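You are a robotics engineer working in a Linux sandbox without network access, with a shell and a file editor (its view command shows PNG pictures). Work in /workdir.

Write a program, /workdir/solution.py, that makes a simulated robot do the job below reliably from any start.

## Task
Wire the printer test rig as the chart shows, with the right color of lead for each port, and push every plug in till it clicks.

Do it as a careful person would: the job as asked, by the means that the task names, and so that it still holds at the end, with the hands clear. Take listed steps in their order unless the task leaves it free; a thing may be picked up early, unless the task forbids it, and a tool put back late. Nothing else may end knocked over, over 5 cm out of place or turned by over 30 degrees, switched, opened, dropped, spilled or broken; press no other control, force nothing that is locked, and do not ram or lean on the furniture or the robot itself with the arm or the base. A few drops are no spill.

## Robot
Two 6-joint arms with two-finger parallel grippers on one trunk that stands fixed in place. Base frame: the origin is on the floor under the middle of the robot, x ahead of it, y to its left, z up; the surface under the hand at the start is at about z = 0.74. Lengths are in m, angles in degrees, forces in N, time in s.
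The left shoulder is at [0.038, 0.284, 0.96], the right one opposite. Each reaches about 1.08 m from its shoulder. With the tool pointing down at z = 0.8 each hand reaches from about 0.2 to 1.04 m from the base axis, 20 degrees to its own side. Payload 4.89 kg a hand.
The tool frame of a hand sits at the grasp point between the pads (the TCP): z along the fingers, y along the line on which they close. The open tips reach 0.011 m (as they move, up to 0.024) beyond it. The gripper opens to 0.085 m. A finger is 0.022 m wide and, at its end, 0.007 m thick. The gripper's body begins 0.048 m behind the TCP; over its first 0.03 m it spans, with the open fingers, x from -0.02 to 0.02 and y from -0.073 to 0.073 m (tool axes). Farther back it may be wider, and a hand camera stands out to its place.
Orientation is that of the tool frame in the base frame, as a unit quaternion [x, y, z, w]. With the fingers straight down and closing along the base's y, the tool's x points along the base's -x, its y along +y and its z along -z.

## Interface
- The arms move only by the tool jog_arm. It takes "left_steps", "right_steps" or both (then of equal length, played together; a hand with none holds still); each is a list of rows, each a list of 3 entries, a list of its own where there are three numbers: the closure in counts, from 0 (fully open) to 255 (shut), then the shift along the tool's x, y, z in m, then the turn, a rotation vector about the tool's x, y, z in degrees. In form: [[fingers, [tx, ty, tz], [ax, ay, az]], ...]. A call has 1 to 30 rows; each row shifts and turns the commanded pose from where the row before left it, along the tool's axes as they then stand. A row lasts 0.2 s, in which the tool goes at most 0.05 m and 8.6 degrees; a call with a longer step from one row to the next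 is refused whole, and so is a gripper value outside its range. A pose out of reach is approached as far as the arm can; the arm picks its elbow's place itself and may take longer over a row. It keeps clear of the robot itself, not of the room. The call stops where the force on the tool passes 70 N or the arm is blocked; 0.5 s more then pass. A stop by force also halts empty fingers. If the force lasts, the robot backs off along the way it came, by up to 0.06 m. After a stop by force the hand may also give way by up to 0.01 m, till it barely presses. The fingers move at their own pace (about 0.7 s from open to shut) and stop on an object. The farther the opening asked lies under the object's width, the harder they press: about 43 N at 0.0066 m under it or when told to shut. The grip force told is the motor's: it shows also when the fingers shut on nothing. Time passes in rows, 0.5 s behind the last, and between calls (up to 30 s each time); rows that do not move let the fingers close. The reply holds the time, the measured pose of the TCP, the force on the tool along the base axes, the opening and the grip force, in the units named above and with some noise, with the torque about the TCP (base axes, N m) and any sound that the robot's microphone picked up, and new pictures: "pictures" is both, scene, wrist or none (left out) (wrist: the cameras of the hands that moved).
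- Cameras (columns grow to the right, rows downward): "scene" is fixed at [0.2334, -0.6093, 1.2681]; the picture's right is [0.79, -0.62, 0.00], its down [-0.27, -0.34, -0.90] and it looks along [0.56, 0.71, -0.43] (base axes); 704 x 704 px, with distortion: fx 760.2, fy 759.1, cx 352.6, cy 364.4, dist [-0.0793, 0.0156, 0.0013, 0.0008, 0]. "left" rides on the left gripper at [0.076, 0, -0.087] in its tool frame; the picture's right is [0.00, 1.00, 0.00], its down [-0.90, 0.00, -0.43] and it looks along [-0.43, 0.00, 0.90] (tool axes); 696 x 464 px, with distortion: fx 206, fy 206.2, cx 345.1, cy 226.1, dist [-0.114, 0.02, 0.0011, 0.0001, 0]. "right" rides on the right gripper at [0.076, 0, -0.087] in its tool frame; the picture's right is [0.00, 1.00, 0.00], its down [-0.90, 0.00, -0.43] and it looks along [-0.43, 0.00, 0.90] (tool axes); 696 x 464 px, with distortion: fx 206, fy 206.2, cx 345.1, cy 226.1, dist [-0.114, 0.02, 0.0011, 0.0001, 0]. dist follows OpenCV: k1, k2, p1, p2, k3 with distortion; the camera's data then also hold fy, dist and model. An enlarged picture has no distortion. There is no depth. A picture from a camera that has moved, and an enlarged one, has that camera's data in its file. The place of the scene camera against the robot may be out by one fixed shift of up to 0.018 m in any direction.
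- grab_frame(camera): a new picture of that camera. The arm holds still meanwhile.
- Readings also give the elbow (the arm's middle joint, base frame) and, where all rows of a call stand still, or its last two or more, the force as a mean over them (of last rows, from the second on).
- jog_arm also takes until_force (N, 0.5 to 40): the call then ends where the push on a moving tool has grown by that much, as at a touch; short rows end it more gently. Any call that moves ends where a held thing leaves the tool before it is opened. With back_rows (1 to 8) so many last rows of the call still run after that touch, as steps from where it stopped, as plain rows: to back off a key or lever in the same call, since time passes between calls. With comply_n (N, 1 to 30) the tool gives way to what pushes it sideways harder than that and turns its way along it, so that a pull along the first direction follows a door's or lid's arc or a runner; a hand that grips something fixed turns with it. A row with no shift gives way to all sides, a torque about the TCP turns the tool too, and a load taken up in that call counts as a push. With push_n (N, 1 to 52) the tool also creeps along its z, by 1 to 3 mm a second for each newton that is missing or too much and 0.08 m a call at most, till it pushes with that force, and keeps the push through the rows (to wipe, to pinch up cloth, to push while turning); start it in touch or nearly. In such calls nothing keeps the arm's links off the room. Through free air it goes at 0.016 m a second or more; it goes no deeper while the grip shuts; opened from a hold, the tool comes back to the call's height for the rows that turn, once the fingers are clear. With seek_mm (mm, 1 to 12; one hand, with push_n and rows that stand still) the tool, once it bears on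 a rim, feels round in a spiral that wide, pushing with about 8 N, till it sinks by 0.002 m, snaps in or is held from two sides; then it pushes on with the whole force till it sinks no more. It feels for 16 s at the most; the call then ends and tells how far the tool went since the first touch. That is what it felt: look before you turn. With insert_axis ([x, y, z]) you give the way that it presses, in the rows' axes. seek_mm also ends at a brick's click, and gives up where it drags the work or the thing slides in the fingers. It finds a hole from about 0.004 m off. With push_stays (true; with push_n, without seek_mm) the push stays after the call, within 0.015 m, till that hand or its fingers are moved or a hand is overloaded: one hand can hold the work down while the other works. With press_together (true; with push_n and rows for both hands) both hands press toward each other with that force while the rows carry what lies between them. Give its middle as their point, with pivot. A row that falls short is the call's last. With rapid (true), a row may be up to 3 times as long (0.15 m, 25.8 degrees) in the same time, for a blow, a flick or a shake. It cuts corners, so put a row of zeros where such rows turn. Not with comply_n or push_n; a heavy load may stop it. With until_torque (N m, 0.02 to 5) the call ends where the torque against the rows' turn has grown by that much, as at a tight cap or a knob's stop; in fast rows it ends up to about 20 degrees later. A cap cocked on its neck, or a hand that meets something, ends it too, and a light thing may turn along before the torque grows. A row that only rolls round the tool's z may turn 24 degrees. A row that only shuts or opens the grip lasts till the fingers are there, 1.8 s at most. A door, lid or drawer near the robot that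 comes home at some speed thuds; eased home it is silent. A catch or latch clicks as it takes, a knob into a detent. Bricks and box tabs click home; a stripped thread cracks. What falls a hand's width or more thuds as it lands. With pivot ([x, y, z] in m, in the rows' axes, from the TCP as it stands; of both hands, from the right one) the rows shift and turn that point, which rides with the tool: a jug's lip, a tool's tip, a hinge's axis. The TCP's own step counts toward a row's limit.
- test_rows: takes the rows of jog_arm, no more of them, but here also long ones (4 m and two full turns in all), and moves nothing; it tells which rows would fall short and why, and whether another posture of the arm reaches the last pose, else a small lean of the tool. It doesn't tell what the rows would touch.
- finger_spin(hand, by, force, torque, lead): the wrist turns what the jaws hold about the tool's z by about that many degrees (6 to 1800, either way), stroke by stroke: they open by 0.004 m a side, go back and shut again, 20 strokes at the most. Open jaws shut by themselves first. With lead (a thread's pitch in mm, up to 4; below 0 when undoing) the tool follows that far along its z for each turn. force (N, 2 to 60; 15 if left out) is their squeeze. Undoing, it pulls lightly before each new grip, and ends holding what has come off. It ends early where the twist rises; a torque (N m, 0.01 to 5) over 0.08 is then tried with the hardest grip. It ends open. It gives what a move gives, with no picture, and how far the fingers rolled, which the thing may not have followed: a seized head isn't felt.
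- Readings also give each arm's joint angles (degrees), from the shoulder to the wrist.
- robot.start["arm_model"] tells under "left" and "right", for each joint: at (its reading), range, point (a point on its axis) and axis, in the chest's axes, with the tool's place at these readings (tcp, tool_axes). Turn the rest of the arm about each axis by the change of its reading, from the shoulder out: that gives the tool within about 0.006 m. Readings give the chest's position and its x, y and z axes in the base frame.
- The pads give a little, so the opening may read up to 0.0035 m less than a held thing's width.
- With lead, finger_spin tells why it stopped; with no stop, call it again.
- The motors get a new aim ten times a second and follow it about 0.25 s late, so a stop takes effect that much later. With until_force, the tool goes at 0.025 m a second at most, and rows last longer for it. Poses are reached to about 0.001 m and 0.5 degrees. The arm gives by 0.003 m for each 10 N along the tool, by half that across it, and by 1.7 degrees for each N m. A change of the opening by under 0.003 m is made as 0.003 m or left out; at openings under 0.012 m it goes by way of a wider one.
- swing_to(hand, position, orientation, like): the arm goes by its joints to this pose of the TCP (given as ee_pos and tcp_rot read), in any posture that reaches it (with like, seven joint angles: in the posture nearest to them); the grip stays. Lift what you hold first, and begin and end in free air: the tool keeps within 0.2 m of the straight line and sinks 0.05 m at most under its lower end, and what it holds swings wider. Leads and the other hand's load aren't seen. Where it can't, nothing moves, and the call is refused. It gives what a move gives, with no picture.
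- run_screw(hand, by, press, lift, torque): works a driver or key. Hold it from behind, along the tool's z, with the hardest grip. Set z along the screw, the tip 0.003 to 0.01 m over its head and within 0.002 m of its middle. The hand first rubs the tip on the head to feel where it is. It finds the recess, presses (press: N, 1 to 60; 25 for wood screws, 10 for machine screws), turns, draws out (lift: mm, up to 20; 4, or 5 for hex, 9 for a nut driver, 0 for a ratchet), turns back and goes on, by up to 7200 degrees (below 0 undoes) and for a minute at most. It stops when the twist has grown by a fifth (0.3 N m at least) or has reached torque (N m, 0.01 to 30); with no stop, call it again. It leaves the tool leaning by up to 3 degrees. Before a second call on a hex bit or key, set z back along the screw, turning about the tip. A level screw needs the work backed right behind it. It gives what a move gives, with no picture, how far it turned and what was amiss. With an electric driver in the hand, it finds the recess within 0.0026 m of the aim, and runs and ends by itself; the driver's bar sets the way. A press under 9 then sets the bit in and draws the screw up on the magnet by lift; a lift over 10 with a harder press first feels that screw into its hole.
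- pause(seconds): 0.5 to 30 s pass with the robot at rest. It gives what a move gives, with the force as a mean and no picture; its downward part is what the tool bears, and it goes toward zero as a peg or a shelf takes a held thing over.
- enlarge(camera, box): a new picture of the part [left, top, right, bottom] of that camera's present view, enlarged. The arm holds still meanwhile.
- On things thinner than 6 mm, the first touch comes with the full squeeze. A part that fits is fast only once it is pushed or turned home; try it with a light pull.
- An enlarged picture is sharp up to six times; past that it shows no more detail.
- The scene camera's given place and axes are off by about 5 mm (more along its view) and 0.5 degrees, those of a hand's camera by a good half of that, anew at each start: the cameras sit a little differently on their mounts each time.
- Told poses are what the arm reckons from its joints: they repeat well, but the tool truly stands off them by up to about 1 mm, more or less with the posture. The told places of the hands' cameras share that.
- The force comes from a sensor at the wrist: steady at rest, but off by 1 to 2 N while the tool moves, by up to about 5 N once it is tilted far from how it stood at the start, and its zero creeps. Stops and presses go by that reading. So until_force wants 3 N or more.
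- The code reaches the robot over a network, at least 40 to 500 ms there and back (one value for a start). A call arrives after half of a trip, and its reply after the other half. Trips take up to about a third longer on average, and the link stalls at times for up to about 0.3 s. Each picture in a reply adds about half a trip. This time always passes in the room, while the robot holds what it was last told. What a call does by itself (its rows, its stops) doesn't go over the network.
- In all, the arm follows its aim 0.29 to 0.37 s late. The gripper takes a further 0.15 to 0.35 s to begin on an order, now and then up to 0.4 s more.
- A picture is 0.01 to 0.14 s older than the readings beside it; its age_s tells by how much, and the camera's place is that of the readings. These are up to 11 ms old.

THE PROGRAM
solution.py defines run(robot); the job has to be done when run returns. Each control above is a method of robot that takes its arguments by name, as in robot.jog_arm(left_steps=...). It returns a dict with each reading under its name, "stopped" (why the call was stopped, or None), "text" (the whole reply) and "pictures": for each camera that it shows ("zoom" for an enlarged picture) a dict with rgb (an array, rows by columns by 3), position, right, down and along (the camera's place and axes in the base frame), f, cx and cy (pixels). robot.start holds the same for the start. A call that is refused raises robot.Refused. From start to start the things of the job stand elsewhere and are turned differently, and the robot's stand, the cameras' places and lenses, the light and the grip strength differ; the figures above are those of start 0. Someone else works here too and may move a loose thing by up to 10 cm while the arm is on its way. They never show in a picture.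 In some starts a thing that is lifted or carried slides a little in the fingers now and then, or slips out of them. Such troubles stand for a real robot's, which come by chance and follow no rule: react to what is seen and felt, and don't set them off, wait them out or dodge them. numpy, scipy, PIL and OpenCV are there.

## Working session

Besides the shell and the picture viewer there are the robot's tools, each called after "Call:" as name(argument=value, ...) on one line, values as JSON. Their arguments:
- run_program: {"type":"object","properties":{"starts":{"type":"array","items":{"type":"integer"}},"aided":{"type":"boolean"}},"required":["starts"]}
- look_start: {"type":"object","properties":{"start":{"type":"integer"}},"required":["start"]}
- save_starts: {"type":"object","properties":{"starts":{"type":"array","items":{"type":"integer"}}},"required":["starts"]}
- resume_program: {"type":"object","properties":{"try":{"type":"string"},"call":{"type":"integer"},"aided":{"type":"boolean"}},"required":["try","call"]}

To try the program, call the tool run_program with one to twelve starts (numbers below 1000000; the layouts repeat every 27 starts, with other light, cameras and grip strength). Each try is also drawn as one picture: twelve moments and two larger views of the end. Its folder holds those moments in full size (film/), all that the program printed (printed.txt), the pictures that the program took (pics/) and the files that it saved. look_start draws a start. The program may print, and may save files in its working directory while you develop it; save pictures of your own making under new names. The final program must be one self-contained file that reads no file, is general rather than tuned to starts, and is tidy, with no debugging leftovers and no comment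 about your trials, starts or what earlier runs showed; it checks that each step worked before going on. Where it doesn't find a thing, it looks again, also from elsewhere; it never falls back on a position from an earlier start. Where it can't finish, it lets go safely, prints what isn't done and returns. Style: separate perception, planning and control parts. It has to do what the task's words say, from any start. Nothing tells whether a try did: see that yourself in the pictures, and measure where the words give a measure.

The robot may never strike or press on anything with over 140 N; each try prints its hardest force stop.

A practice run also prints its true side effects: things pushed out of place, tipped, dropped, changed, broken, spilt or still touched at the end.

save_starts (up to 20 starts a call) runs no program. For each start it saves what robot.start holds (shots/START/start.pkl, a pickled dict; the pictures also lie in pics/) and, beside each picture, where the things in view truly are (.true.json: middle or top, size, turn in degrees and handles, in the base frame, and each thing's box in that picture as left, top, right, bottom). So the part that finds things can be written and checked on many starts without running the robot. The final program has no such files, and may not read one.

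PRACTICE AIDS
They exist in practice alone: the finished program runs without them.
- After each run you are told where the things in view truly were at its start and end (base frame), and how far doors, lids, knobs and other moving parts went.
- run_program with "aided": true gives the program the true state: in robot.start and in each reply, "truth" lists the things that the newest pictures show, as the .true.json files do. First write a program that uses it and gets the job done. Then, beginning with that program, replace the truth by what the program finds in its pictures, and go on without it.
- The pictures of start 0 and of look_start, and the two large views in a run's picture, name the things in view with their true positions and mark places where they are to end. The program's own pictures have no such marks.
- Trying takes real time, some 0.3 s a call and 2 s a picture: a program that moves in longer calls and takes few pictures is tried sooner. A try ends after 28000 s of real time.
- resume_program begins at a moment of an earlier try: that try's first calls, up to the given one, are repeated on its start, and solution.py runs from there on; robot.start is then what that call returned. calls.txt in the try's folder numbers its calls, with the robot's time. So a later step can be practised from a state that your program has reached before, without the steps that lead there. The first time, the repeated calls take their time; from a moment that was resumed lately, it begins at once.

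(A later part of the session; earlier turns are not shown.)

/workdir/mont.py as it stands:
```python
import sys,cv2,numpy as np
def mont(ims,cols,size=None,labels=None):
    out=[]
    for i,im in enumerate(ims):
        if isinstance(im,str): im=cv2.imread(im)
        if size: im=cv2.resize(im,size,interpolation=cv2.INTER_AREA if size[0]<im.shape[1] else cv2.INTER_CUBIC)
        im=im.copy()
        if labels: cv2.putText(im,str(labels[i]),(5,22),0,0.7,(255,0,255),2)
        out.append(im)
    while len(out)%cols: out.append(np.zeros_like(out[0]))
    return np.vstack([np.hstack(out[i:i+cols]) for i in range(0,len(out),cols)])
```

```bash
cd /workdir; cat > lib0.py <<'E'
import numpy as np, cv2, pickle, time
from scipy.spatial.transform import Rotation as Rot
np.set_printoptions(precision=4,suppress=True,linewidth=200)
DOWN=np.array([[-1.,0,0],[0,1,0],[0,0,-1]])
def Rz(a): return Rot.from_euler('z',a,degrees=True).as_matrix()
def Ry(a): return Rot.from_euler('y',a,degrees=True).as_matrix()
def Rx(a): return Rot.from_euler('x',a,degrees=True).as_matrix()
class R:
    def __init__(s,robot):
        s.r=robot; s.last=robot.start; s.g={'left':0,'right':0}; s.n=0
    def pose(s,h):
        return np.array(s.last[h+'_ee_pos']),Rot.from_quat(s.last[h+'_tcp_rot']).as_matrix()
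    def rows(s,h,p,Rm,step=0.04,ang=8,p0=None,R0=None):
        if p0 is None: p0,R0=s.pose(h)
        rv=Rot.from_matrix(R0.T@Rm).as_rotvec(degrees=True)
        n=max(1,int(np.ceil(max(np.linalg.norm(p-p0)/step,np.linalg.norm(rv)/ang))))
        out=[]
        for i in range(n):
            Ri=R0@Rot.from_rotvec(rv*i/n,degrees=True).as_matrix()
            out.append([s.g[h],(Ri.T@(p-p0)/n).tolist(),(rv/n).tolist()])
        return out
    def jog(s,h,rows,**k):
        s.last=s.r.jog_arm(**{h+'_steps':rows},**k); return s.last
    def go(s,h,p,Rm,step=0.04,ang=8,**k):
        p=np.array(p,float)
        rows=s.rows(h,p,Rm,step,ang)
        for i in range(0,len(rows),30):
            s.jog(h,rows[i:i+30],**k)
            if s.last['stopped']: print('STOP',s.last['stopped']); break
        q,Q=s.pose(h)
        print('go',h,p,'err',q-p,np.linalg.norm(Rot.from_matrix(Q.T@Rm).as_rotvec(degrees=True)).round(2),'t',s.last['time'],'F',s.last[h+'_wrist_force'],'J',s.last[h+'_joint angles'])
    def grip(s,h,g):
        s.g[h]=g; s.jog(h,[[g,[0,0,0],[0,0,0]]]); print('grip',g,s.last[h+'_opening'],s.last[h+'_gripper_force'])
    def pic(s,cam,name,box=None):
        r=s.r.grab_frame(camera=cam) if box is None else s.r.enlarge(camera=cam,box=box)
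        p=r['pictures'][cam if box is None else 'zoom']
        cv2.imwrite(name+'.png',p['rgb'][:,:,::-1]); pickle.dump((p,{k:v for k,v in s.last.items() if k!='pictures'}),open(name+'.pkl','wb'))
        print(name,{k:(v if k!='rgb' else v.shape) for k,v in p.items()},[k for k in r])
        return p
def proj(p,X):
    d=np.atleast_2d(X)-p['position']; x=d@p['right']/(d@p['along']); y=d@p['down']/(d@p['along'])
    if 'dist' in p:
        k1,k2,p1,p2,k3=p['dist']; r2=x*x+y*y; g=1+k1*r2+k2*r2*r2
        x,y=x*g+2*p1*x*y+p2*(r2+2*x*x),y*g+p1*(r2+2*y*y)+2*p2*x*y
    return np.stack([p['f']*x+p['cx'],p.get('fy',p['f'])*y+p['cy']],-1)
E
cat lib0.py > solution.py; cat >> solution.py <<'E'
def run(robot):
    r=R(robot)
    print(robot.start.get('truth'))
    r.go('right',[0.6,-0.35,1.05],DOWN)
    r.go('left',[0.80,0.03,0.95],DOWN)
    print(r.last['text'])
    r.pic('left','a0')
    r.pic('left','a1',[170,60,520,290])
    r.go('left',[0.88,0.03,0.88],DOWN@Ry(0))
    p=r.pic('left','b0')
    r.pic('left','b1',[260,140,430,260])
    r.pic('left','b2',[290,170,406,247])
    r.go('left',[0.76,0.23,0.85],DOWN)
    p=r.pic('left','c0')
    r.pic('left','c1',[260,100,430,260])
    r.pic('scene','s0',[400,380,650,600])
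    r.pic('scene','s1',[430,490,560,590])
    r.pic('scene','s2',[380,340,510,440])
E
```

```text
(no output)
```

Call:
run_program(starts=[0], aided=true)

```text
start 0: the program ran to its end; ended at 10 s after 14 calls; force stops 0; side effects: none; picture: runs/003_start0/film.png
truly, at the start (base frame, m): motor lead middle [0.734, -0.03, 0.743]; motor plug middle [0.733, 0.193, 0.746], turned 1.0 degrees; motor plug middle [0.738, -0.254, 0.746], turned -177.0 degrees; motor lead middle [0.785, -0.058, 0.743]; motor plug middle [0.772, 0.164, 0.746], turned 3.0 degrees; motor plug middle [0.814, -0.279, 0.746], turned -174.0 degrees; motor lead middle [0.672, 0.035, 0.743]; motor plug middle [0.67, 0.258, 0.746], turned 0.0 degrees; motor plug middle [0.673, -0.189, 0.746], turned -180.0 degrees; motor lead middle [0.817, -0.008, 0.743]; motor plug middle [0.806, 0.214, 0.746], turned 5.0 degrees; motor plug middle [0.779, -0.224, 0.746], turned 156.0 degrees; motor lead middle [0.747, 0.041, 0.743]; motor plug middle [0.747, 0.264, 0.746], turned 0.0 degrees; motor plug middle [0.747, -0.183, 0.746], turned -179.0 degrees; servo middle [0.762, -0.36, 0.749], turned -84.0 degrees
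truly, at the end (base frame, m): motor lead middle [0.734, -0.03, 0.743]; motor plug middle [0.733, 0.193, 0.746], turned 1.0 degrees; motor plug middle [0.738, -0.254, 0.746], turned -177.0 degrees; motor lead middle [0.785, -0.058, 0.743]; motor plug middle [0.772, 0.164, 0.746], turned 3.0 degrees; motor plug middle [0.814, -0.279, 0.746], turned -174.0 degrees; motor lead middle [0.672, 0.035, 0.743]; motor plug middle [0.67, 0.258, 0.746], turned 0.0 degrees; motor plug middle [0.673, -0.189, 0.746], turned -180.0 degrees; motor lead middle [0.817, -0.008, 0.743]; motor plug middle [0.806, 0.214, 0.746], turned 5.0 degrees; motor plug middle [0.779, -0.224, 0.746], turned 156.0 degrees; motor lead middle [0.747, 0.041, 0.743]; motor plug middle [0.747, 0.264, 0.746], turned 0.0 degrees; motor plug middle [0.747, -0.183, 0.746], turned -179.0 degrees; knurled nut middle [0.79, 0.38, 0.747], turned -90.0 degrees
long': array([ 0.4301,  0.001 , -0.9028]), 'f': 761.7, 'cx': 348.4, 'cy': 331.7, 'age_s': 0.028, 'rgb': (460, 696, 3)} ['stopped', 'text', '3.70 times; it has an f, cx and cy of its own', 'truth', 'pictures']
b2 {'position': array([0.8039, 0.0302, 0.966 ]), 'right': array([-0.0005,  1.    ,  0.0011]), 'down': array([ 0.9025, -0.0002,  0.4307]), 'along': array([ 0.4307,  0.0012, -0.9025]), 'f': 1210.3, 'cx': 330.3, 'cy': 335.9, 'age_s': 0.024, 'rgb': (460, 696, 3)} ['stopped', 'text', '5.88 times; it has an f, cx and cy of its own', 'truth', 'pictures']
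go left [0.76 0.23 0.85] err [ 0.0004 -0.0014 -0.001 ] 0.0 t 9.3 F [0.0, -0.9, -0.2] J [4.6, 40.0, 0.0, 79.8, 119.8, 90.0, 4.6]
c0 {'position': array([0.6845, 0.2287, 0.9352]), 'right': array([-0.0003,  1.    ,  0.0013]), 'down': array([ 0.9024, -0.0003,  0.4308]), 'along': array([ 0.4308,  0.0014, -0.9024]), 'f': 206.0, 'cx': 345.1, 'cy': 226.1, 'fy': 206.2, 'dist': array([-0.114 ,  0.02  ,  0.0011,  0.0001,  0.    ]), 'model': 'radial', 'age_s': 0.044, 'rgb': (464, 696, 3)} ['stopped', 'text', 'taken', 'truth', 'pictures']
c1 {'position': array([0.6844, 0.2287, 0.9351]), 'right': array([-0.0003,  1.    ,  0.0012]), 'down': array([ 0.9025, -0.0002,  0.4308]), 'along': array([ 0.4308,  0.0013, -0.9025]), 'f': 558.6, 'cx': 348.2, 'cy': 365.9, 'age_s': 0.051, 'rgb': (460, 696, 3)} ['stopped', 'text', '2.71 times; it has an f, cx and cy of its own', 'truth', 'pictures']
s0 {'position': array([ 0.2334, -0.6093,  1.2681]), 'right': array([ 0.7859, -0.6184,  0.    ]), 'down': array([-0.266 , -0.338 , -0.9028]), 'along': array([ 0.5583,  0.7095, -0.4301]), 'f': 2096.0, 'cx': -130.7, 'cy': -0.4, 'age_s': 0.023, 'rgb': (704, 704, 3)} ['stopped', 'text', '2.76 times; it has an f, cx and cy of its own', 'truth', 'pictures']
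s1 {'position': array([ 0.2334, -0.6093,  1.2681]), 'right': array([ 0.7859, -0.6184,  0.    ]), 'down': array([-0.266 , -0.338 , -0.9028]), 'along': array([ 0.5583,  0.7095, -0.4301]), 'f': 4050.2, 'cx': -413.4, 'cy': -592.3, 'age_s': 0.04, 'rgb': (704, 704, 3)} ['stopped', 'text', '5.33 times; it has an f, cx and cy of its own', 'truth', 'pictures']
s2 {'position': array([ 0.2334, -0.6093,  1.2681]), 'right': array([ 0.7859, -0.6184,  0.    ]), 'down': array([-0.266 , -0.338 , -0.9028]), 'along': array([ 0.5583,  0.7095, -0.4301]), 'f': 4101.4, 'cx': -148.0, 'cy': 213.3, 'age_s': 0.023, 'rgb': (704, 704, 3)} ['stopped', 'text', '5.40 times; it has an f, cx and cy of its own', 'truth', 'pictures']
```

```bash
cd /workdir; ls -R runs/003_start0 | head -80; cat runs/003_start0/calls.txt; cut -c1-600 runs/003_start0/printed.txt | head -40; python3 -c "
from mont import *
d='runs/003_start0/'
cv2.imwrite('v/a.png',mont([d+n+'.png' for n in ['a0','a1','b0','b1','b2','c0','c1']],2,(696,464)))
cv2.imwrite('v/b.png',mont([d+n+'.png' for n in ['s0','s1','s2']],3))
"
```

```text
runs/003_start0:
a0.pkl
a0.png
a1.pkl
a1.png
b0.pkl
b0.png
b1.pkl
b1.png
b2.pkl
b2.png
c0.pkl
c0.png
c1.pkl
c1.png
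calls.txt
film
film.png
pics
printed.txt
s0.pkl
s0.png
s1.pkl
s1.png
s2.pkl
s2.png
solution.py

runs/003_start0/film:
00_0s.png
01_0s.png
02_0s.png
03_6s.png
04_6s.png
05_6s.png
06_6s.png
07_6s.png
08_6s.png
09_10s.png
10_10s.png
11_10s.png

runs/003_start0/pics:
000_left.json
000_left.png
000_right.json
000_right.png
000_scene.json
000_scene.png
003_left.json
003_left.png
004_zoom.json
004_zoom.png
007_left.json
007_left.png
008_zoom.json
008_zoom.png
009_zoom.json
009_zoom.png
011_left.json
011_left.png
012_zoom.json
012_zoom.png
013_zoom.json
013_zoom.png
014_zoom.json
014_zoom.png
015_zoom.json
015_zoom.png
1 1.3 s jog_arm
2 4.6 s jog_arm
3 4.7 s grab_frame
4 4.8 s enlarge
5 6.2 s jog_arm
6 6.2 s grab_frame
7 6.4 s enlarge
8 6.5 s enlarge
9 9.3 s jog_arm
10 9.4 s grab_frame
11 9.6 s enlarge
12 9.7 s enlarge
13 9.8 s enlarge
14 10.0 s enlarge
[{'name': 'motor lead', 'centre': [0.734, -0.03, 0.743], 'corners': [[0.737, -0.236, 0.746], [0.733, 0.176, 0.746], [0.733, 0.176, 0.746], [0.737, -0.236, 0.746]], 'top_z': 0.746}, {'name': 'motor plug', 'centre': [0.733, 0.193, 0.746], 'size': [0.016, 0.012, 0.039], 'yaw': 1.0, 'tilt': 90, 'foot_top_z': [0.74, 0.752]}, {'name': 'motor plug', 'centre': [0.738, -0.254, 0.746], 'size': [0.016, 0.012, 0.039], 'yaw': -177.0, 'tilt': 90, 'foot_top_z': [0.74, 0.752]}, {'name': 'motor lead', 'centre': [0.785, -0.058, 0.743], 'corners': [[0.812, -0.261, 0.746], [0.773, 0.147, 0.746], [0.773, 0.147, 0.
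go right [ 0.6  -0.35  1.05] err [-0.0002  0.0004  0.0007] 0.26 t 1.3 F [0.9, 0.2, 1.1] J [-6.9, 6.1, 0.0, 97.2, 103.5, 89.9, -6.8]
go left [0.8  0.03 0.95] err [0.0001 0.0003 0.0013] 0.0 t 4.6 F [0.0, -0.4, -0.1] J [18.6, 51.9, 0.0, 42.3, 94.2, 90.0, 18.6]
time: 4.6
left_ee_pos: [0.8001, 0.0303, 0.9513]
left_tcp_rot: [0.0, 1.0, 0.0, 0.0]
left_wrist_force: [0.0, -0.4, -0.1]
left_moment: [0.09, 0.02, 0.0]
left_opening: 0.0853
left_gripper_force: 0.1
left_joint angles: [18.6, 51.9, 0.0, 42.3, 94.2, 90.0, 18.6]
left_elbow: [0.3752, 0.3069, 1.222]
right_ee_pos: [0.6, -0.3498, 1.0502]
right_tcp_rot: [0.0, 1.0, 0.0, 0.0]
right_wrist_force: [-0.1, 0.0, 0.4]
right_moment: [-0.01, -0.04, -0.01]
right_opening: 0.0853
right_gripper_force: 0.0
right_joint angles: [-6.8, 6.3, 0.0, 97.1, 103.3, 90.0, -6.8]
right_elbow: [0.1071, -0.4191, 1.3821]
left joints allow a turn about the tool's z of: [190.0, -150.0]
chest position: [0.0003, -0.0, 0.9601]
chest axes: [[1.0, 0.0, 0.0], [0.0, 1.0, 0.0], [0.0, 0.0, 1.0]]
a0 {'position': array([0.7241, 0.0304, 1.0379]), 'right': array([-0.0002,  1.    ,  0.0014]), 'down': array([ 0.9025, -0.0004,  0.4306]), 'along': array([ 0.4306,  0.0014, -0.9025]), 'f': 206.0, 'cx': 345.1, 'cy': 226.1, 'fy': 206.2, 'dist': array([-0.114 ,  0.02  ,  0.0011,  0.0001,  0.    ]), 'model': 'radial', 'age_s': 0.048, 'rgb': (464, 696, 3)} ['stopped', 'text', 'taken', 'truth', 'pictures']
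a1 {'position': array([0.7241, 0.0303, 1.0379]), 'right': array([-0.0002,  1.    ,  0.0014]), 'down': array([ 0.9025, -0.0004,  0.4306]), 'along': array([ 0.4306,  0.0014, -0.9025]), 'f': 349.9, 'cx': 348.3, 'cy': 335.7, 'age_s': 0.021, 'rgb': (460, 696, 3)} ['stopped', 'text', '1.70 times; it has an f, cx and cy of its own', 'truth', 'pictures']
go left [0.88 0.03 0.88] err [0.0002 0.0001 0.    ] 0.0 t 6.2 F [-0.3, -0.7, 0.9] J [16.9, 74.1, 0.0, 9.3, 83.4, 90.0, 16.9]
b0 {'position': array([0.8045, 0.0305, 0.9659]), 'right': array([-0.0002,  1.    ,  0.0008]), 'down': array([ 0.903 , -0.0003,  0.4297]), 'along': array([ 0.4297,  0.0008, -0.903 ]), 'f': 206.0, 'cx': 345.1, 'cy': 226.1, 'fy': 206.2, 'dist': array([-0.114 ,  0.02  ,  0.0011,  0.0001,  0.    ]), 'model': 'radial', 'age_s': 0.021, 'rgb': (464, 696, 3)} ['stopped', 'text', 'taken', 'truth', 'pictures']
b1 {'position': array([0.804 , 0.0304, 0.966 ]), 'right': array([-0.0003,  1.    ,  0.0009]), 'down': array([ 0.9028, -0.0002,  0.4301]), 'along': array([ 0.4301,  0.001 , -0.9028]), 'f': 761.7, 'cx': 348.4, 'cy': 331.7, 'age_s': 0.028, 'rgb': (460, 696, 3)} ['stopped', 'text', '3.70 times; it has an f, cx and cy of its own', 'truth', 'pictures']
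b2 {'position': array([0.8039, 0.0302, 0.966 ]), 'right': array([-0.0005,  1.    ,  0.0011]), 'down': array([ 0.9025, -0.0002,  0.4307]), 'along': array([ 0.4307,  0.0012, -0.9025]), 'f': 1210.3, 'cx': 330.3, 'cy': 335.9, 'age_s': 0.024, 'rgb': (460, 696, 3)} ['stopped', 'text', '5.88 times; it has an f, cx and cy of its own', 'truth', 'pictures']
go left [0.76 0.23 0.85] err [ 0.0004 -0.0014 -0.001 ] 0.0 t 9.3 F [0.0, -0.9, -0.2] J [4.6, 40.0, 0.0, 79.8, 119.8, 90.0, 4.6]
c0 {'position': array([0.6845, 0.2287, 0.9352]), 'right': array([-0.0003,  1.    ,  0.0013]), 'down': array([ 0.9024, -0.0003,  0.4308]), 'along': array([ 0.4308,  0.0014, -0.9024]), 'f': 206.0, 'cx': 345.1, 'cy': 226.1, 'fy': 206.2, 'dist': array([-0.114 ,  0.02  ,  0.0011,  0.0001,  0.    ]), 'model': 'radial', 'age_s': 0.044, 'rgb': (464, 696, 3)} ['stopped', 'text', 'taken', 'truth', 'pictures']
c1 {'position': array([0.6844, 0.2287, 0.9351]), 'right': array([-0.0003,  1.    ,  0.0012]), 'down': array([ 0.9025, -0.0002,  0.4308]), 'along': array([ 0.4308,  0.0013, -0.9025]), 'f': 558.6, 'cx': 348.2, 'cy': 365.9, 'age_s': 0.051, 'rgb': (460, 696, 3)} ['stopped', 'text', '2.71 times; it has an f, cx and cy of its own', 'truth', 'pictures']
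s0 {'position': array([ 0.2334, -0.6093,  1.2681]), 'right': array([ 0.7859, -0.6184,  0.    ]), 'down': array([-0.266 , -0.338 , -0.9028]), 'along': array([ 0.5583,  0.7095, -0.4301]), 'f': 2096.0, 'cx': -130.7, 'cy': -0.4, 'age_s': 0.023, 'rgb': (704, 704, 3)} ['stopped', 'text', '2.76 times; it has an f, cx and cy of its own', 'truth', 'pictures']
s1 {'position': array([ 0.2334, -0.6093,  1.2681]), 'right': array([ 0.7859, -0.6184,  0.    ]), 'down': array([-0.266 , -0.338 , -0.9028]), 'along': array([ 0.5583,  0.7095, -0.4301]), 'f': 4050.2, 'cx': -413.4, 'cy': -592.3, 'age_s': 0.04, 'rgb': (704, 704, 3)} ['stopped', 'text', '5.33 times; it has an f, cx and cy of its own', 'truth', 'pictures']
s2 {'position': array([ 0.2334, -0.6093,  1.2681]), 'right': array([ 0.7859, -0.6184,  0.    ]), 'down': array([-0.266 , -0.338 , -0.9028]), 'along': array([ 0.5583,  0.7095, -0.4301]), 'f': 4101.4, 'cx': -148.0, 'cy': 213.3, 'age_s': 0.023, 'rgb': (704, 704, 3)} ['stopped', 'text', '5.40 times; it has an f, cx and cy of its own', 'truth', 'pictures']
```

View /workdir/v/a.png

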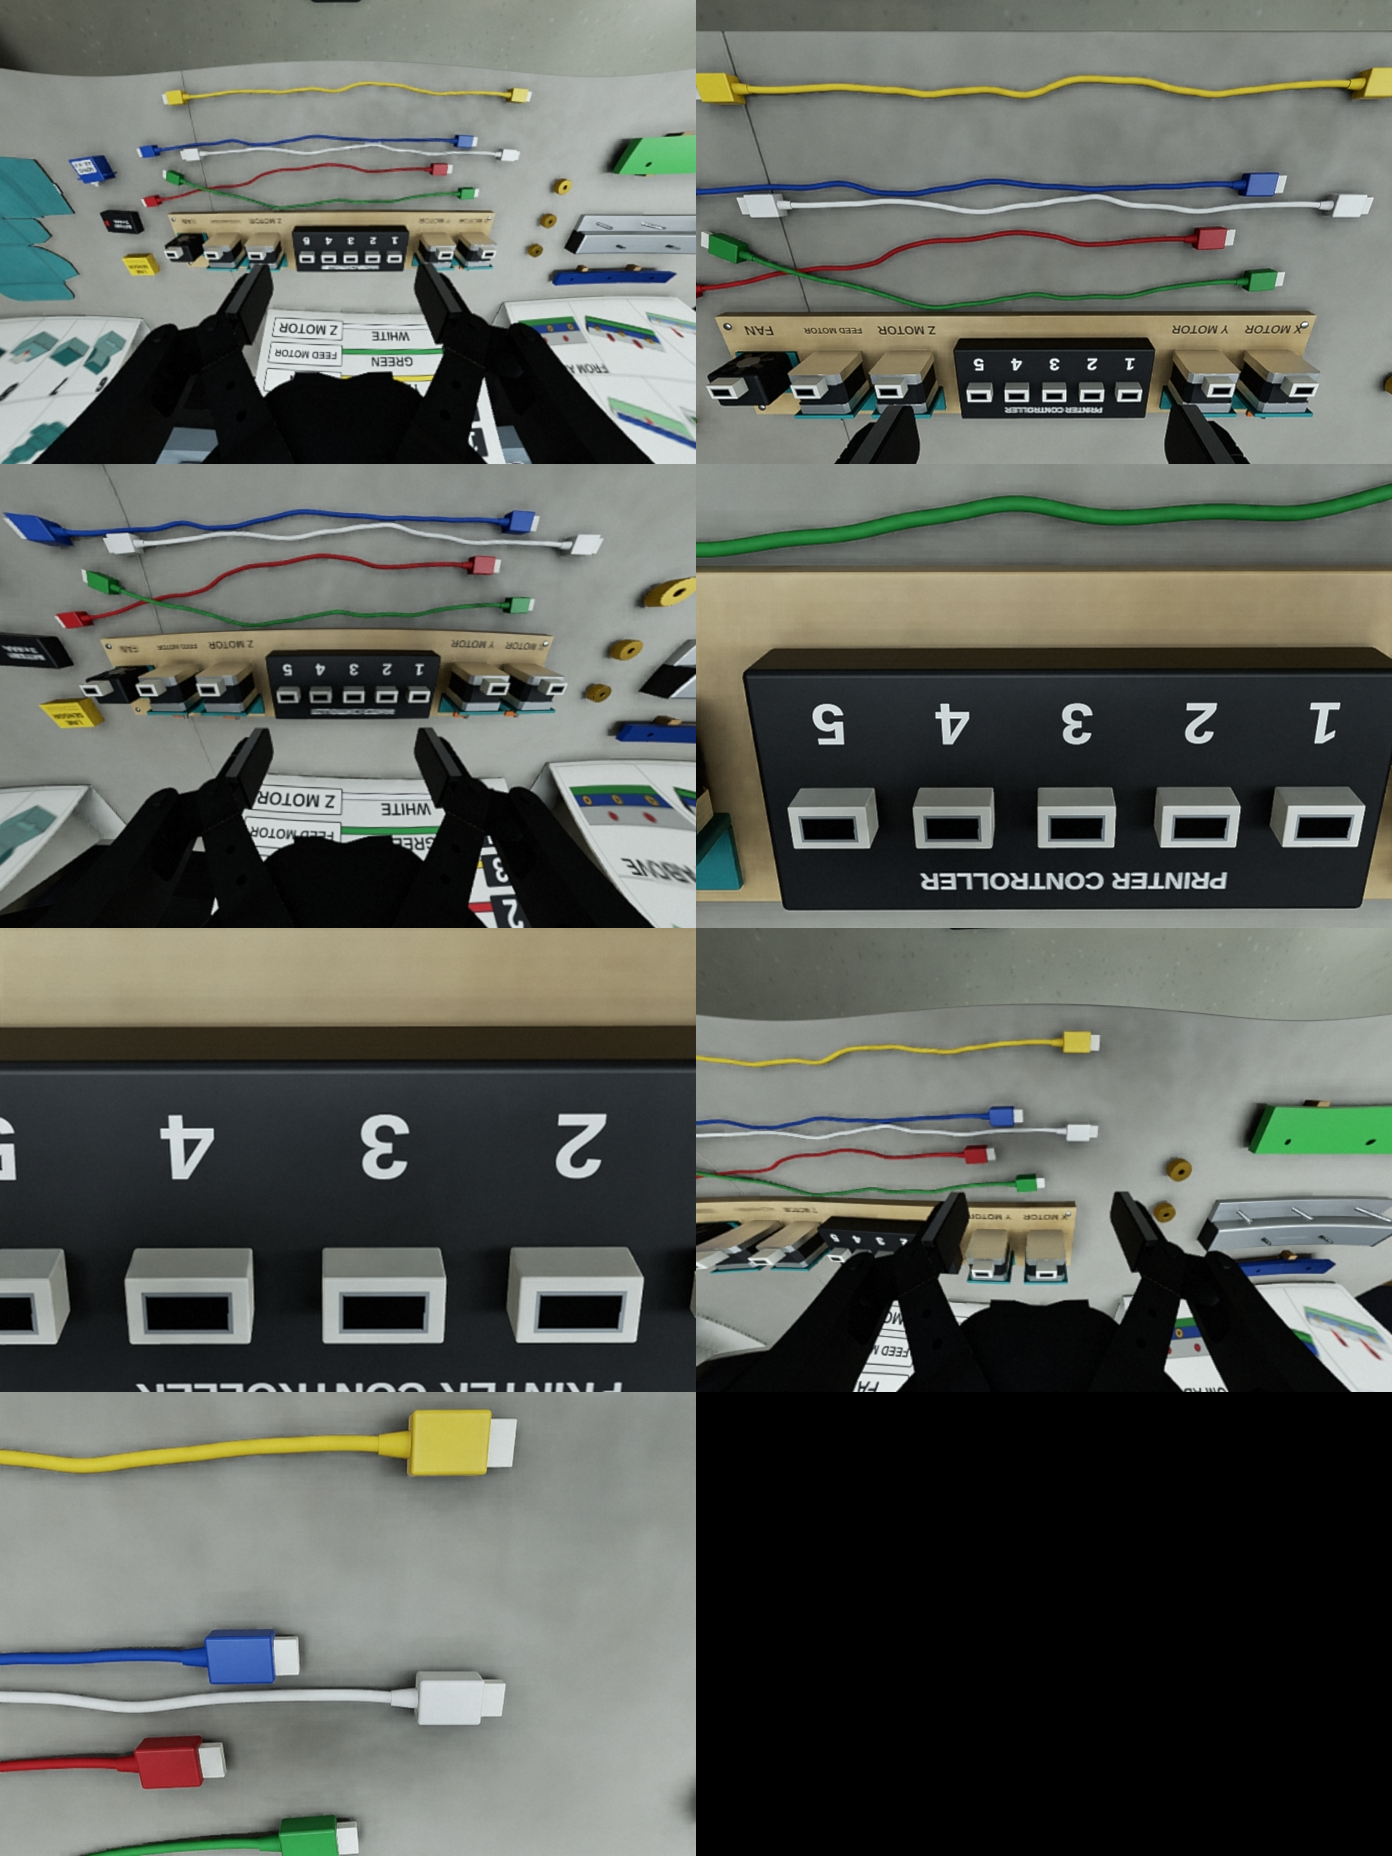

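View /workdir/v/b.png

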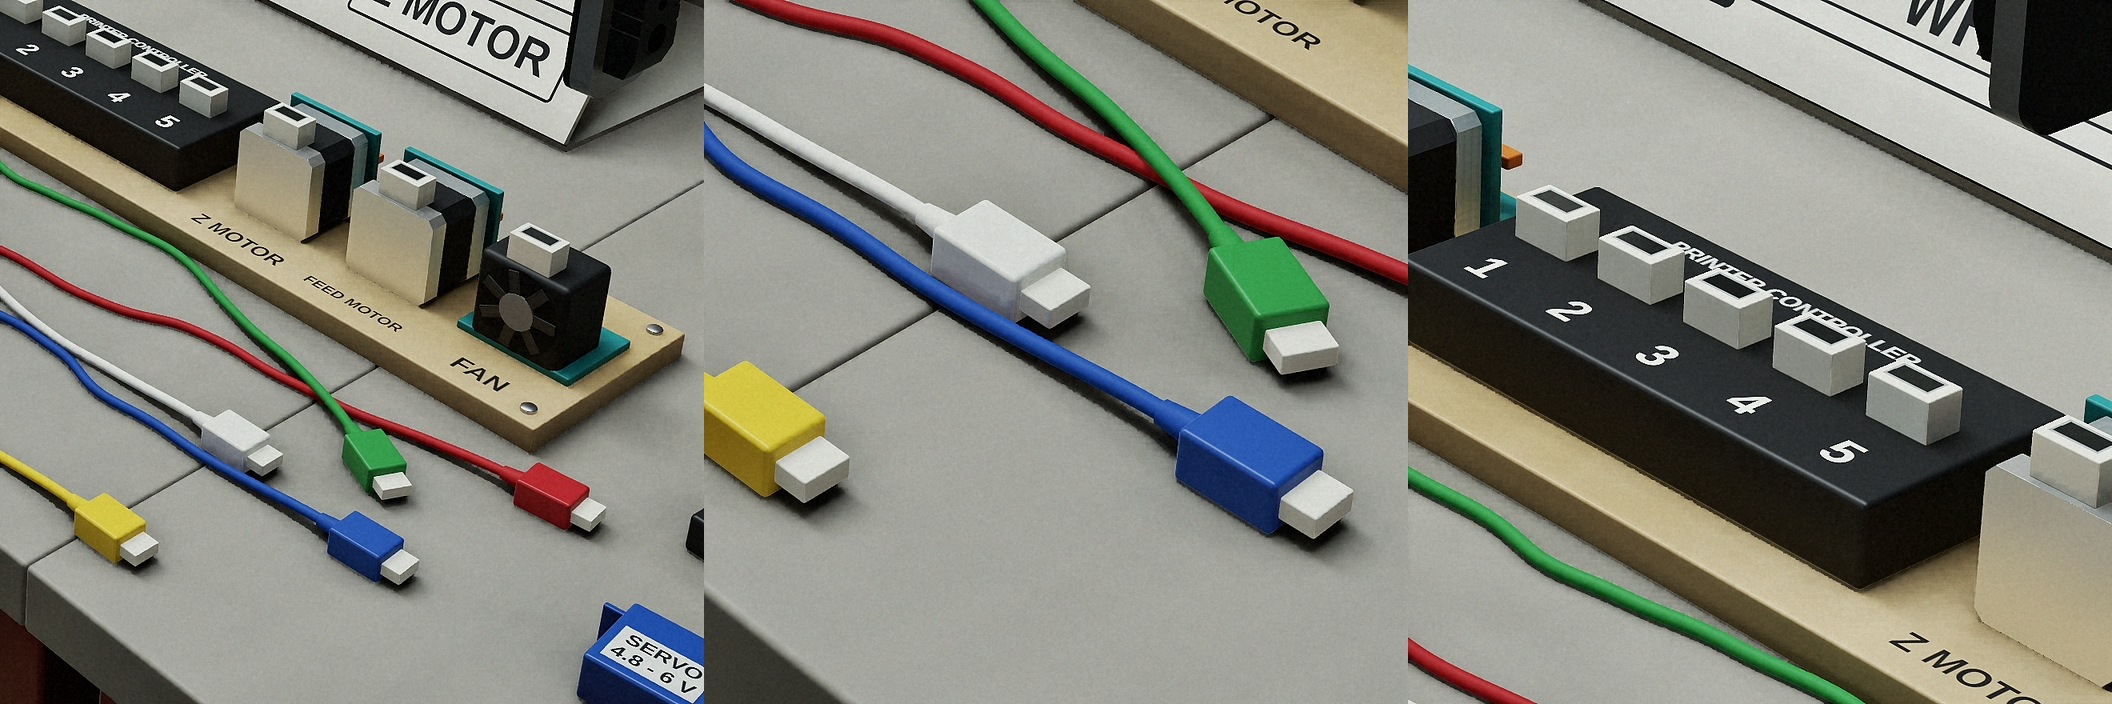

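```bash
cd /workdir; cat > tri.py <<'E'
import pickle,numpy as np,cv2
np.set_printoptions(precision=4,suppress=True,linewidth=200)
def L(f): return pickle.load(open(f,'rb'))[0]
def ray(p,uv):
    u,v=uv
    if 'dist' in p:
        K=np.array([[p['f'],0,p['cx']],[0,p['fy'],p['cy']],[0,0,1]])
        x,y=cv2.undistortPointsIter(np.array([[[u,v]]],float),K,np.array(p['dist']),None,None,(3,100,1e-9))[0,0]
    else: x,y=(u-p['cx'])/p['f'],(v-p['cy'])/p['f']
    d=p['along']+x*p['right']+y*p['down']; return d/np.linalg.norm(d)
def tri(obs):
    A=np.zeros((3,3));b=np.zeros(3)
    for p,uv in obs:
        d=ray(p,uv);M=np.eye(3)-np.outer(d,d);A+=M;b+=M@p['position']
    return np.linalg.solve(A,b)
def onz(p,uv,z):
    d=ray(p,uv);return p['position']+d*(z-p['position'][2])/d[2]
E
python3 -c "
from tri import *
d='runs/003_start0/'
a1,b1,b2,c1,s0=[L(d+n+'.pkl') for n in ['a1','b1','b2','c1','s0']]
k=460/464
print(tri([(a1,(979-696,395*k)),(b1,(829-696,(828-464)*k))]))
print(tri([(a1,(1054-696,395*k)),(b1,(1077-696,(828-464)*k))]))
print(tri([(a1,(1130-696,394*k)),(b1,(1323-696,(828-464)*k))]))
print(tri([(s0,(203,88)),(b1,(829-696,(828-464)*k))]))
for u,v in [(720,388),(804,390),(888,390),(1220,390),(1303,390)]:
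  print(onz(a1,(u-696,v*k),0.806))
print(tri([(s0,(289,114)),(a1,(888-696,390*k))]))
print(tri([(s0,(406,173)),(a1,(804-696,390*k))]))
print(tri([(s0,(538,238)),(a1,(720-696,388*k))]))
for uv in [(408,18),(489,18),(409,77),(489,77),(516,27),(516,70),(379,48)]: print(onz(c1,(uv[0],uv[1]*k),0.752))
"

```

```text
[ 0.8973 -0.0259  0.7872]
[0.9001 0.0393 0.7826]
[0.9005 0.1065 0.7812]
[ 0.8908 -0.0221  0.8068]
[ 0.8772 -0.2241  0.806 ]
[ 0.8791 -0.1588  0.806 ]
[ 0.8792 -0.0926  0.806 ]
[0.8794 0.1694 0.806 ]
[0.8794 0.2351 0.806 ]
[ 0.8733 -0.0866  0.8243]
[ 0.8745 -0.1501  0.8227]
[ 0.8749 -0.2146  0.8213]
[0.6638 0.2457 0.752 ]
[0.6638 0.2683 0.752 ]
[0.6784 0.2466 0.752 ]
[0.6784 0.2699 0.752 ]
[0.666  0.2762 0.752 ]
[0.6766 0.2776 0.752 ]
[0.6711 0.2377 0.752 ]
```

```bash
cd /workdir; cat >> lib0.py <<'E'
def zoom(s,cam,name,X,half):
    p=s.r.grab_frame(camera=cam)['pictures'][cam]
    u,v=proj(p,np.array(X))[0]
    h,w=p['rgb'].shape[:2]; hw=half; hh=half*h/w
    u=np.clip(u,hw,w-hw); v=np.clip(v,hh,h-hh)
    return s.pic(cam,name,[int(u-hw),int(v-hh),int(u+hw),int(v+hh)])
R.zoom=zoom
def camaim(X,Rm,dist):
    along=Rm@np.array([-0.43,0,0.903]); return np.array(X)-along*dist-Rm@np.array([0.076,0,-0.087])
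E
sed -i "s/        print(name,{k.*/        pass/" lib0.py
cat lib0.py > solution.py; cat >> solution.py <<'E'
def run(robot):
    r=R(robot)
    r.go('right',[0.5,-0.4,1.05],DOWN)
    S=np.array([0.895,0.04,0.79])
    k=0
    for yaw,tilt,d in [(0,10,0.2),(0,30,0.2),(0,30,0.26),(-45,20,0.22),(-80,20,0.22),(45,20,0.22)]:
        Rm=Rz(yaw)@Ry(-tilt)@DOWN
        p=camaim(S,Rm,d); print(p)
        r.go('left',p,Rm)
        r.jog('left',[[0,[0,0,0],[0,0,0]]]*3)
        r.zoom('left',f'v{k}',S,90); k+=1
    for j,y in enumerate([0.2,-0.15]):
      for yaw,tilt,d in [(0,20,0.2),(0,45,0.2)]:
        Rm=Rz(yaw)@Ry(-tilt)@DOWN
        S=np.array([0.88,y,0.81])
        p=camaim(S,Rm,d); print(p)
        r.go('left',p,Rm)
        r.jog('left',[[0,[0,0,0],[0,0,0]]]*3)
        r.zoom('left',f'v{k}',S,100); k+=1
    r.go('left',[0.70,0.1,0.9],DOWN)
    for g in [0,100,150,170,190,200,210,230,255]:
        r.grip('left',g)
        r.pic('left',f'f{g}',[240,215,450,355])
    r.go('left',[0.70,0.1,0.79],DOWN)
    for g in [255,200,170]:
        r.grip('left',g)
        r.jog('left',[[g,[0,0,0.004],[0,0,0]]]*12,until_force=4)
        print(r.last['text'])
        r.go('left',[0.70,0.1,0.775],DOWN)
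E
```

```text
(no output)
```

Call:
run_program(starts=[0])

```text
start 0: the program ran to its end; ended at 65 s after 70 calls; force stops 0; side effects: none; picture: runs/004_start0/film.png
truly, at the start (base frame, m): motor lead middle [0.734, -0.03, 0.743]; motor plug middle [0.733, 0.193, 0.746], turned 1.0 degrees; motor plug middle [0.738, -0.254, 0.746], turned -177.0 degrees; motor lead middle [0.785, -0.058, 0.743]; motor plug middle [0.772, 0.164, 0.746], turned 3.0 degrees; motor plug middle [0.814, -0.279, 0.746], turned -174.0 degrees; motor lead middle [0.672, 0.035, 0.743]; motor plug middle [0.67, 0.258, 0.746], turned 0.0 degrees; motor plug middle [0.673, -0.189, 0.746], turned -180.0 degrees; motor lead middle [0.817, -0.008, 0.743]; motor plug middle [0.806, 0.214, 0.746], turned 5.0 degrees; motor plug middle [0.779, -0.224, 0.746], turned 156.0 degrees; motor lead middle [0.747, 0.041, 0.743]; motor plug middle [0.747, 0.264, 0.746], turned 0.0 degrees; motor plug middle [0.747, -0.183, 0.746], turned -179.0 degrees; servo middle [0.762, -0.36, 0.749], turned -84.0 degrees
truly, at the end (base frame, m): motor lead middle [0.734, -0.03, 0.743]; motor plug middle [0.733, 0.193, 0.746], turned 1.0 degrees; motor plug middle [0.738, -0.254, 0.746], turned -177.0 degrees; motor lead middle [0.785, -0.058, 0.743]; motor plug middle [0.772, 0.164, 0.746], turned 3.0 degrees; motor plug middle [0.814, -0.279, 0.746], turned -174.0 degrees; motor lead middle [0.672, 0.035, 0.743]; motor plug middle [0.67, 0.258, 0.746], turned 0.0 degrees; motor plug middle [0.673, -0.189, 0.746], turned -180.0 degrees; motor lead middle [0.817, -0.008, 0.743]; motor plug middle [0.806, 0.214, 0.746], turned 5.0 degrees; motor plug middle [0.779,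 -0.224, 0.746], turned 156.0 degrees; motor lead middle [0.747, 0.041, 0.743]; motor plug middle [0.747, 0.264, 0.746], turned 0.0 degrees; motor plug middle [0.747, -0.183, 0.746], turned -179.0 degrees; knurled nut middle [0.79, 0.38, 0.747], turned -90.0 degrees
: [[1.0, 0.0, 0.0], [0.0, 1.0, 0.0], [0.0, 0.0, 1.0]]
stopped in row 9 (left hand): the force on the tool changed by as much as was asked; the commanded pose now lies on the row's line, as far along as the tool got
go left [0.7   0.1   0.775] err [-0.0002  0.0003 -0.0004] 0.43 t 57.8 F [0.3, -0.2, -0.3] J [15.7, 44.5, 0.0, 84.3, 128.7, 89.7, 15.6]
grip 200 0.018 0.1
time: 60.6
left_ee_pos: [0.6996, 0.1, 0.7644]
left_tcp_rot: [0.0, 1.0, -0.002, -0.003]
left_wrist_force: [0.3, -0.4, 1.0]
left_moment: [0.07, 0.04, 0.0]
left_opening: 0.018
left_gripper_force: 0.1
left_joint angles: [15.7, 45.4, 0.0, 84.5, 129.7, 89.8, 15.6]
left_elbow: [0.3489, 0.3309, 1.258]
right_ee_pos: [0.4998, -0.3993, 1.0502]
right_tcp_rot: [0.0, 1.0, 0.0, 0.0]
right_wrist_force: [1.0, -0.2, 0.9]
right_moment: [0.02, 0.14, 0.0]
right_opening: 0.0853
right_gripper_force: 0.1
right_joint angles: [-15.1, -8.5, 0.0, 111.5, 103.0, 90.0, -15.1]
right_elbow: [0.001, -0.3969, 1.3801]
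left joints allow a turn about the tool's z of: [190.0, -160.0]
chest position: [0.0003, -0.0, 0.9601]
chest axes: [[1.0, 0.0, 0.0], [0.0, 1.0, 0.0], [0.0, 0.0, 1.0]]
stopped in row 5 (left hand): the force on the tool changed by as much as was asked; the commanded pose now lies on the row's line, as far along as the tool got
go left [0.7   0.1   0.775] err [ 0.0002 -0.0005  0.    ] 0.26 t 61.5 F [0.4, -0.7, -0.3] J [15.9, 44.5, 0.0, 84.3, 128.8, 90.2, 15.8]
grip 170 0.0279 0.0
time: 64.3
left_ee_pos: [0.7002, 0.0997, 0.7639]
left_tcp_rot: [0.001, 1.0, 0.002, 0.0]
left_wrist_force: [-0.4, -0.1, 1.5]
left_moment: [0.04, 0.02, 0.01]
left_opening: 0.0279
left_gripper_force: 0.1
left_joint angles: [15.9, 45.5, 0.0, 84.5, 129.9, 90.2, 15.8]
left_elbow: [0.35, 0.3301, 1.2579]
right_ee_pos: [0.4997, -0.3993, 1.0502]
right_tcp_rot: [0.0, 1.0, 0.0, 0.0]
right_wrist_force: [0.8, -0.2, 0.5]
right_moment: [0.01, 0.12, -0.01]
right_opening: 0.0853
right_gripper_force: 0.0
right_joint angles: [-15.1, -8.5, 0.0, 111.5, 103.0, 90.0, -15.1]
right_elbow: [0.001, -0.3969, 1.3801]
left joints allow a turn about the tool's z of: [190.0, -160.0]
chest position: [0.0003, -0.0, 0.9601]
chest axes: [[1.0, 0.0, 0.0], [0.0, 1.0, 0.0], [0.0, 0.0, 1.0]]
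stopped in row 5 (left hand): the force on the tool changed by as much as was asked; the commanded pose now lies on the row's line, as far along as the tool got
go left [0.7   0.1   0.775] err [ 0.0005  0.0002 -0.0004] 0.66 t 65.2 F [0.0, -1.1, -0.1] J [15.7, 44.4, 0.0, 84.8, 129.7, 90.0, 16.2]
```

```bash
cd /workdir; grep -E "^(go|grip|left_ee|left_wrist|STOP|\[)" runs/004_start0/printed.txt; python3 -c "
from mont import *
d='runs/004_start0/'
cv2.imwrite('v/a.jpg',mont([d+f'v{n}.png' for n in range(10)]+[d+'f0.png',d+'f190.png'],3,(600,400)))
"
```

```text
go right [ 0.5  -0.4   1.05] err [ 0.      0.0003 -0.0003] 0.26 t 1.7 F [1.0, 0.5, 0.3] J [-15.2, -8.6, 0.0, 111.7, 103.3, 89.8, -15.2]
[0.8689 0.04   0.8804]
go left [0.8689 0.04   0.8804] err [-0.0003  0.0006  0.0002] 0.48 t 4.6 F [-0.3, -0.3, 0.1] J [17.4, 58.8, 0.0, 42.6, 110.6, 93.3, 17.3]
[0.8395 0.04   0.8661]
go left [0.8395 0.04   0.8661] err [0.0005 0.0003 0.0003] 0.45 t 7.4 F [-0.2, -0.5, -0.9] J [19.7, 50.1, 0.0, 71.6, 150.6, 99.5, 17.1]
[0.7901 0.04   0.9001]
go left [0.7901 0.04   0.9001] err [-0.0003  0.     -0.0006] 0.49 t 10.0 F [0.4, 0.1, -0.3] J [21.1, 42.4, 0.0, 80.5, 151.5, 100.2, 18.3]
[0.8556 0.0794 0.8886]
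go left [0.8556 0.0794 0.8886] err [-0.0003 -0.0001  0.0001] 0.4 t 13.4 F [0.1, -0.6, -0.7] J [11.2, 49.1, 0.0, 63.5, 129.0, 79.0, -32.3]
[0.8853 0.0948 0.8886]
go left [0.8853 0.0948 0.8886] err [ 0.0002 -0.0002  0.0005] 0.19 t 16.6 F [-0.2, -0.5, 0.6] J [7.6, 56.7, 0.0, 46.2, 109.0, 70.9, -71.5]
[0.8556 0.0006 0.8886]
go left [0.8556 0.0006 0.8886] err [ 0.0001  0.0001 -0.0006] 0.18 t 22.0 F [0.3, -0.6, -0.2] J [24.1, 63.5, 0.0, 33.2, 103.9, 108.5, 68.0]
[0.8386 0.2    0.8945]
go left [0.8386 0.2    0.8945] err [-0.0007 -0.0002  0.0004] 0.28 t 25.6 F [0.4, -0.5, -0.8] J [7.0, 41.2, 0.0, 78.1, 139.6, 92.4, 6.5]
[0.8067 0.2    0.8691]
go left [0.8067 0.2    0.8691] err [-0.0003 -0.0002  0.0003] 0.35 t 28.6 F [0.4, 0.3, -0.2] J [8.3, 41.9, 0.0, 99.1, 185.4, 95.8, 6.0]
[ 0.8386 -0.15    0.8945]
go left [ 0.8386 -0.15    0.8945] err [-0.0001 -0.0008 -0.0015] 0.23 t 32.7 F [0.7, -0.8, -0.7] J [30.9, 71.3, 0.0, 19.5, 108.1, 100.4, 29.2]
[ 0.8067 -0.15    0.8691]
go left [ 0.8067 -0.15    0.8691] err [ 0.0006  0.     -0.0002] 0.39 t 35.7 F [-0.2, 0.4, -0.5] J [35.2, 62.0, 0.0, 55.8, 157.2, 114.1, 26.9]
go left [0.7 0.1 0.9] err [-0.0007  0.0001  0.0003] 0.53 t 39.3 F [0.3, -0.2, -0.3] J [15.7, 35.1, 0.0, 79.9, 115.6, 89.9, 15.7]
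grip 0 0.0853 0.0
grip 100 0.0524 0.1
grip 150 0.0354 0.1
grip 170 0.0286 0.0
grip 190 0.0211 0.0
grip 200 0.0184 0.0
grip 210 0.0153 0.1
grip 230 0.0088 0.1
grip 255 0.0 34.6
go left [0.7  0.1  0.79] err [-0.0002 -0.0001 -0.0007] 0.26 t 53.7 F [0.5, -0.9, 0.6] J [15.8, 43.3, 0.0, 84.0, 127.2, 90.2, 15.8]
grip 255 0.0 34.5
left_ee_pos: [0.6999, 0.1, 0.7641]
left_wrist_force: [-0.7, 0.1, 1.2]
go left [0.7   0.1   0.775] err [-0.0002  0.0003 -0.0004] 0.43 t 57.8 F [0.3, -0.2, -0.3] J [15.7, 44.5, 0.0, 84.3, 128.7, 89.7, 15.6]
grip 200 0.018 0.1
left_ee_pos: [0.6996, 0.1, 0.7644]
left_wrist_force: [0.3, -0.4, 1.0]
go left [0.7   0.1   0.775] err [ 0.0002 -0.0005  0.    ] 0.26 t 61.5 F [0.4, -0.7, -0.3] J [15.9, 44.5, 0.0, 84.3, 128.8, 90.2, 15.8]
grip 170 0.0279 0.0
left_ee_pos: [0.7002, 0.0997, 0.7639]
left_wrist_force: [-0.4, -0.1, 1.5]
go left [0.7   0.1   0.775] err [ 0.0005  0.0002 -0.0004] 0.66 t 65.2 F [0.0, -1.1, -0.1] J [15.7, 44.4, 0.0, 84.8, 129.7, 90.0, 16.2]
```

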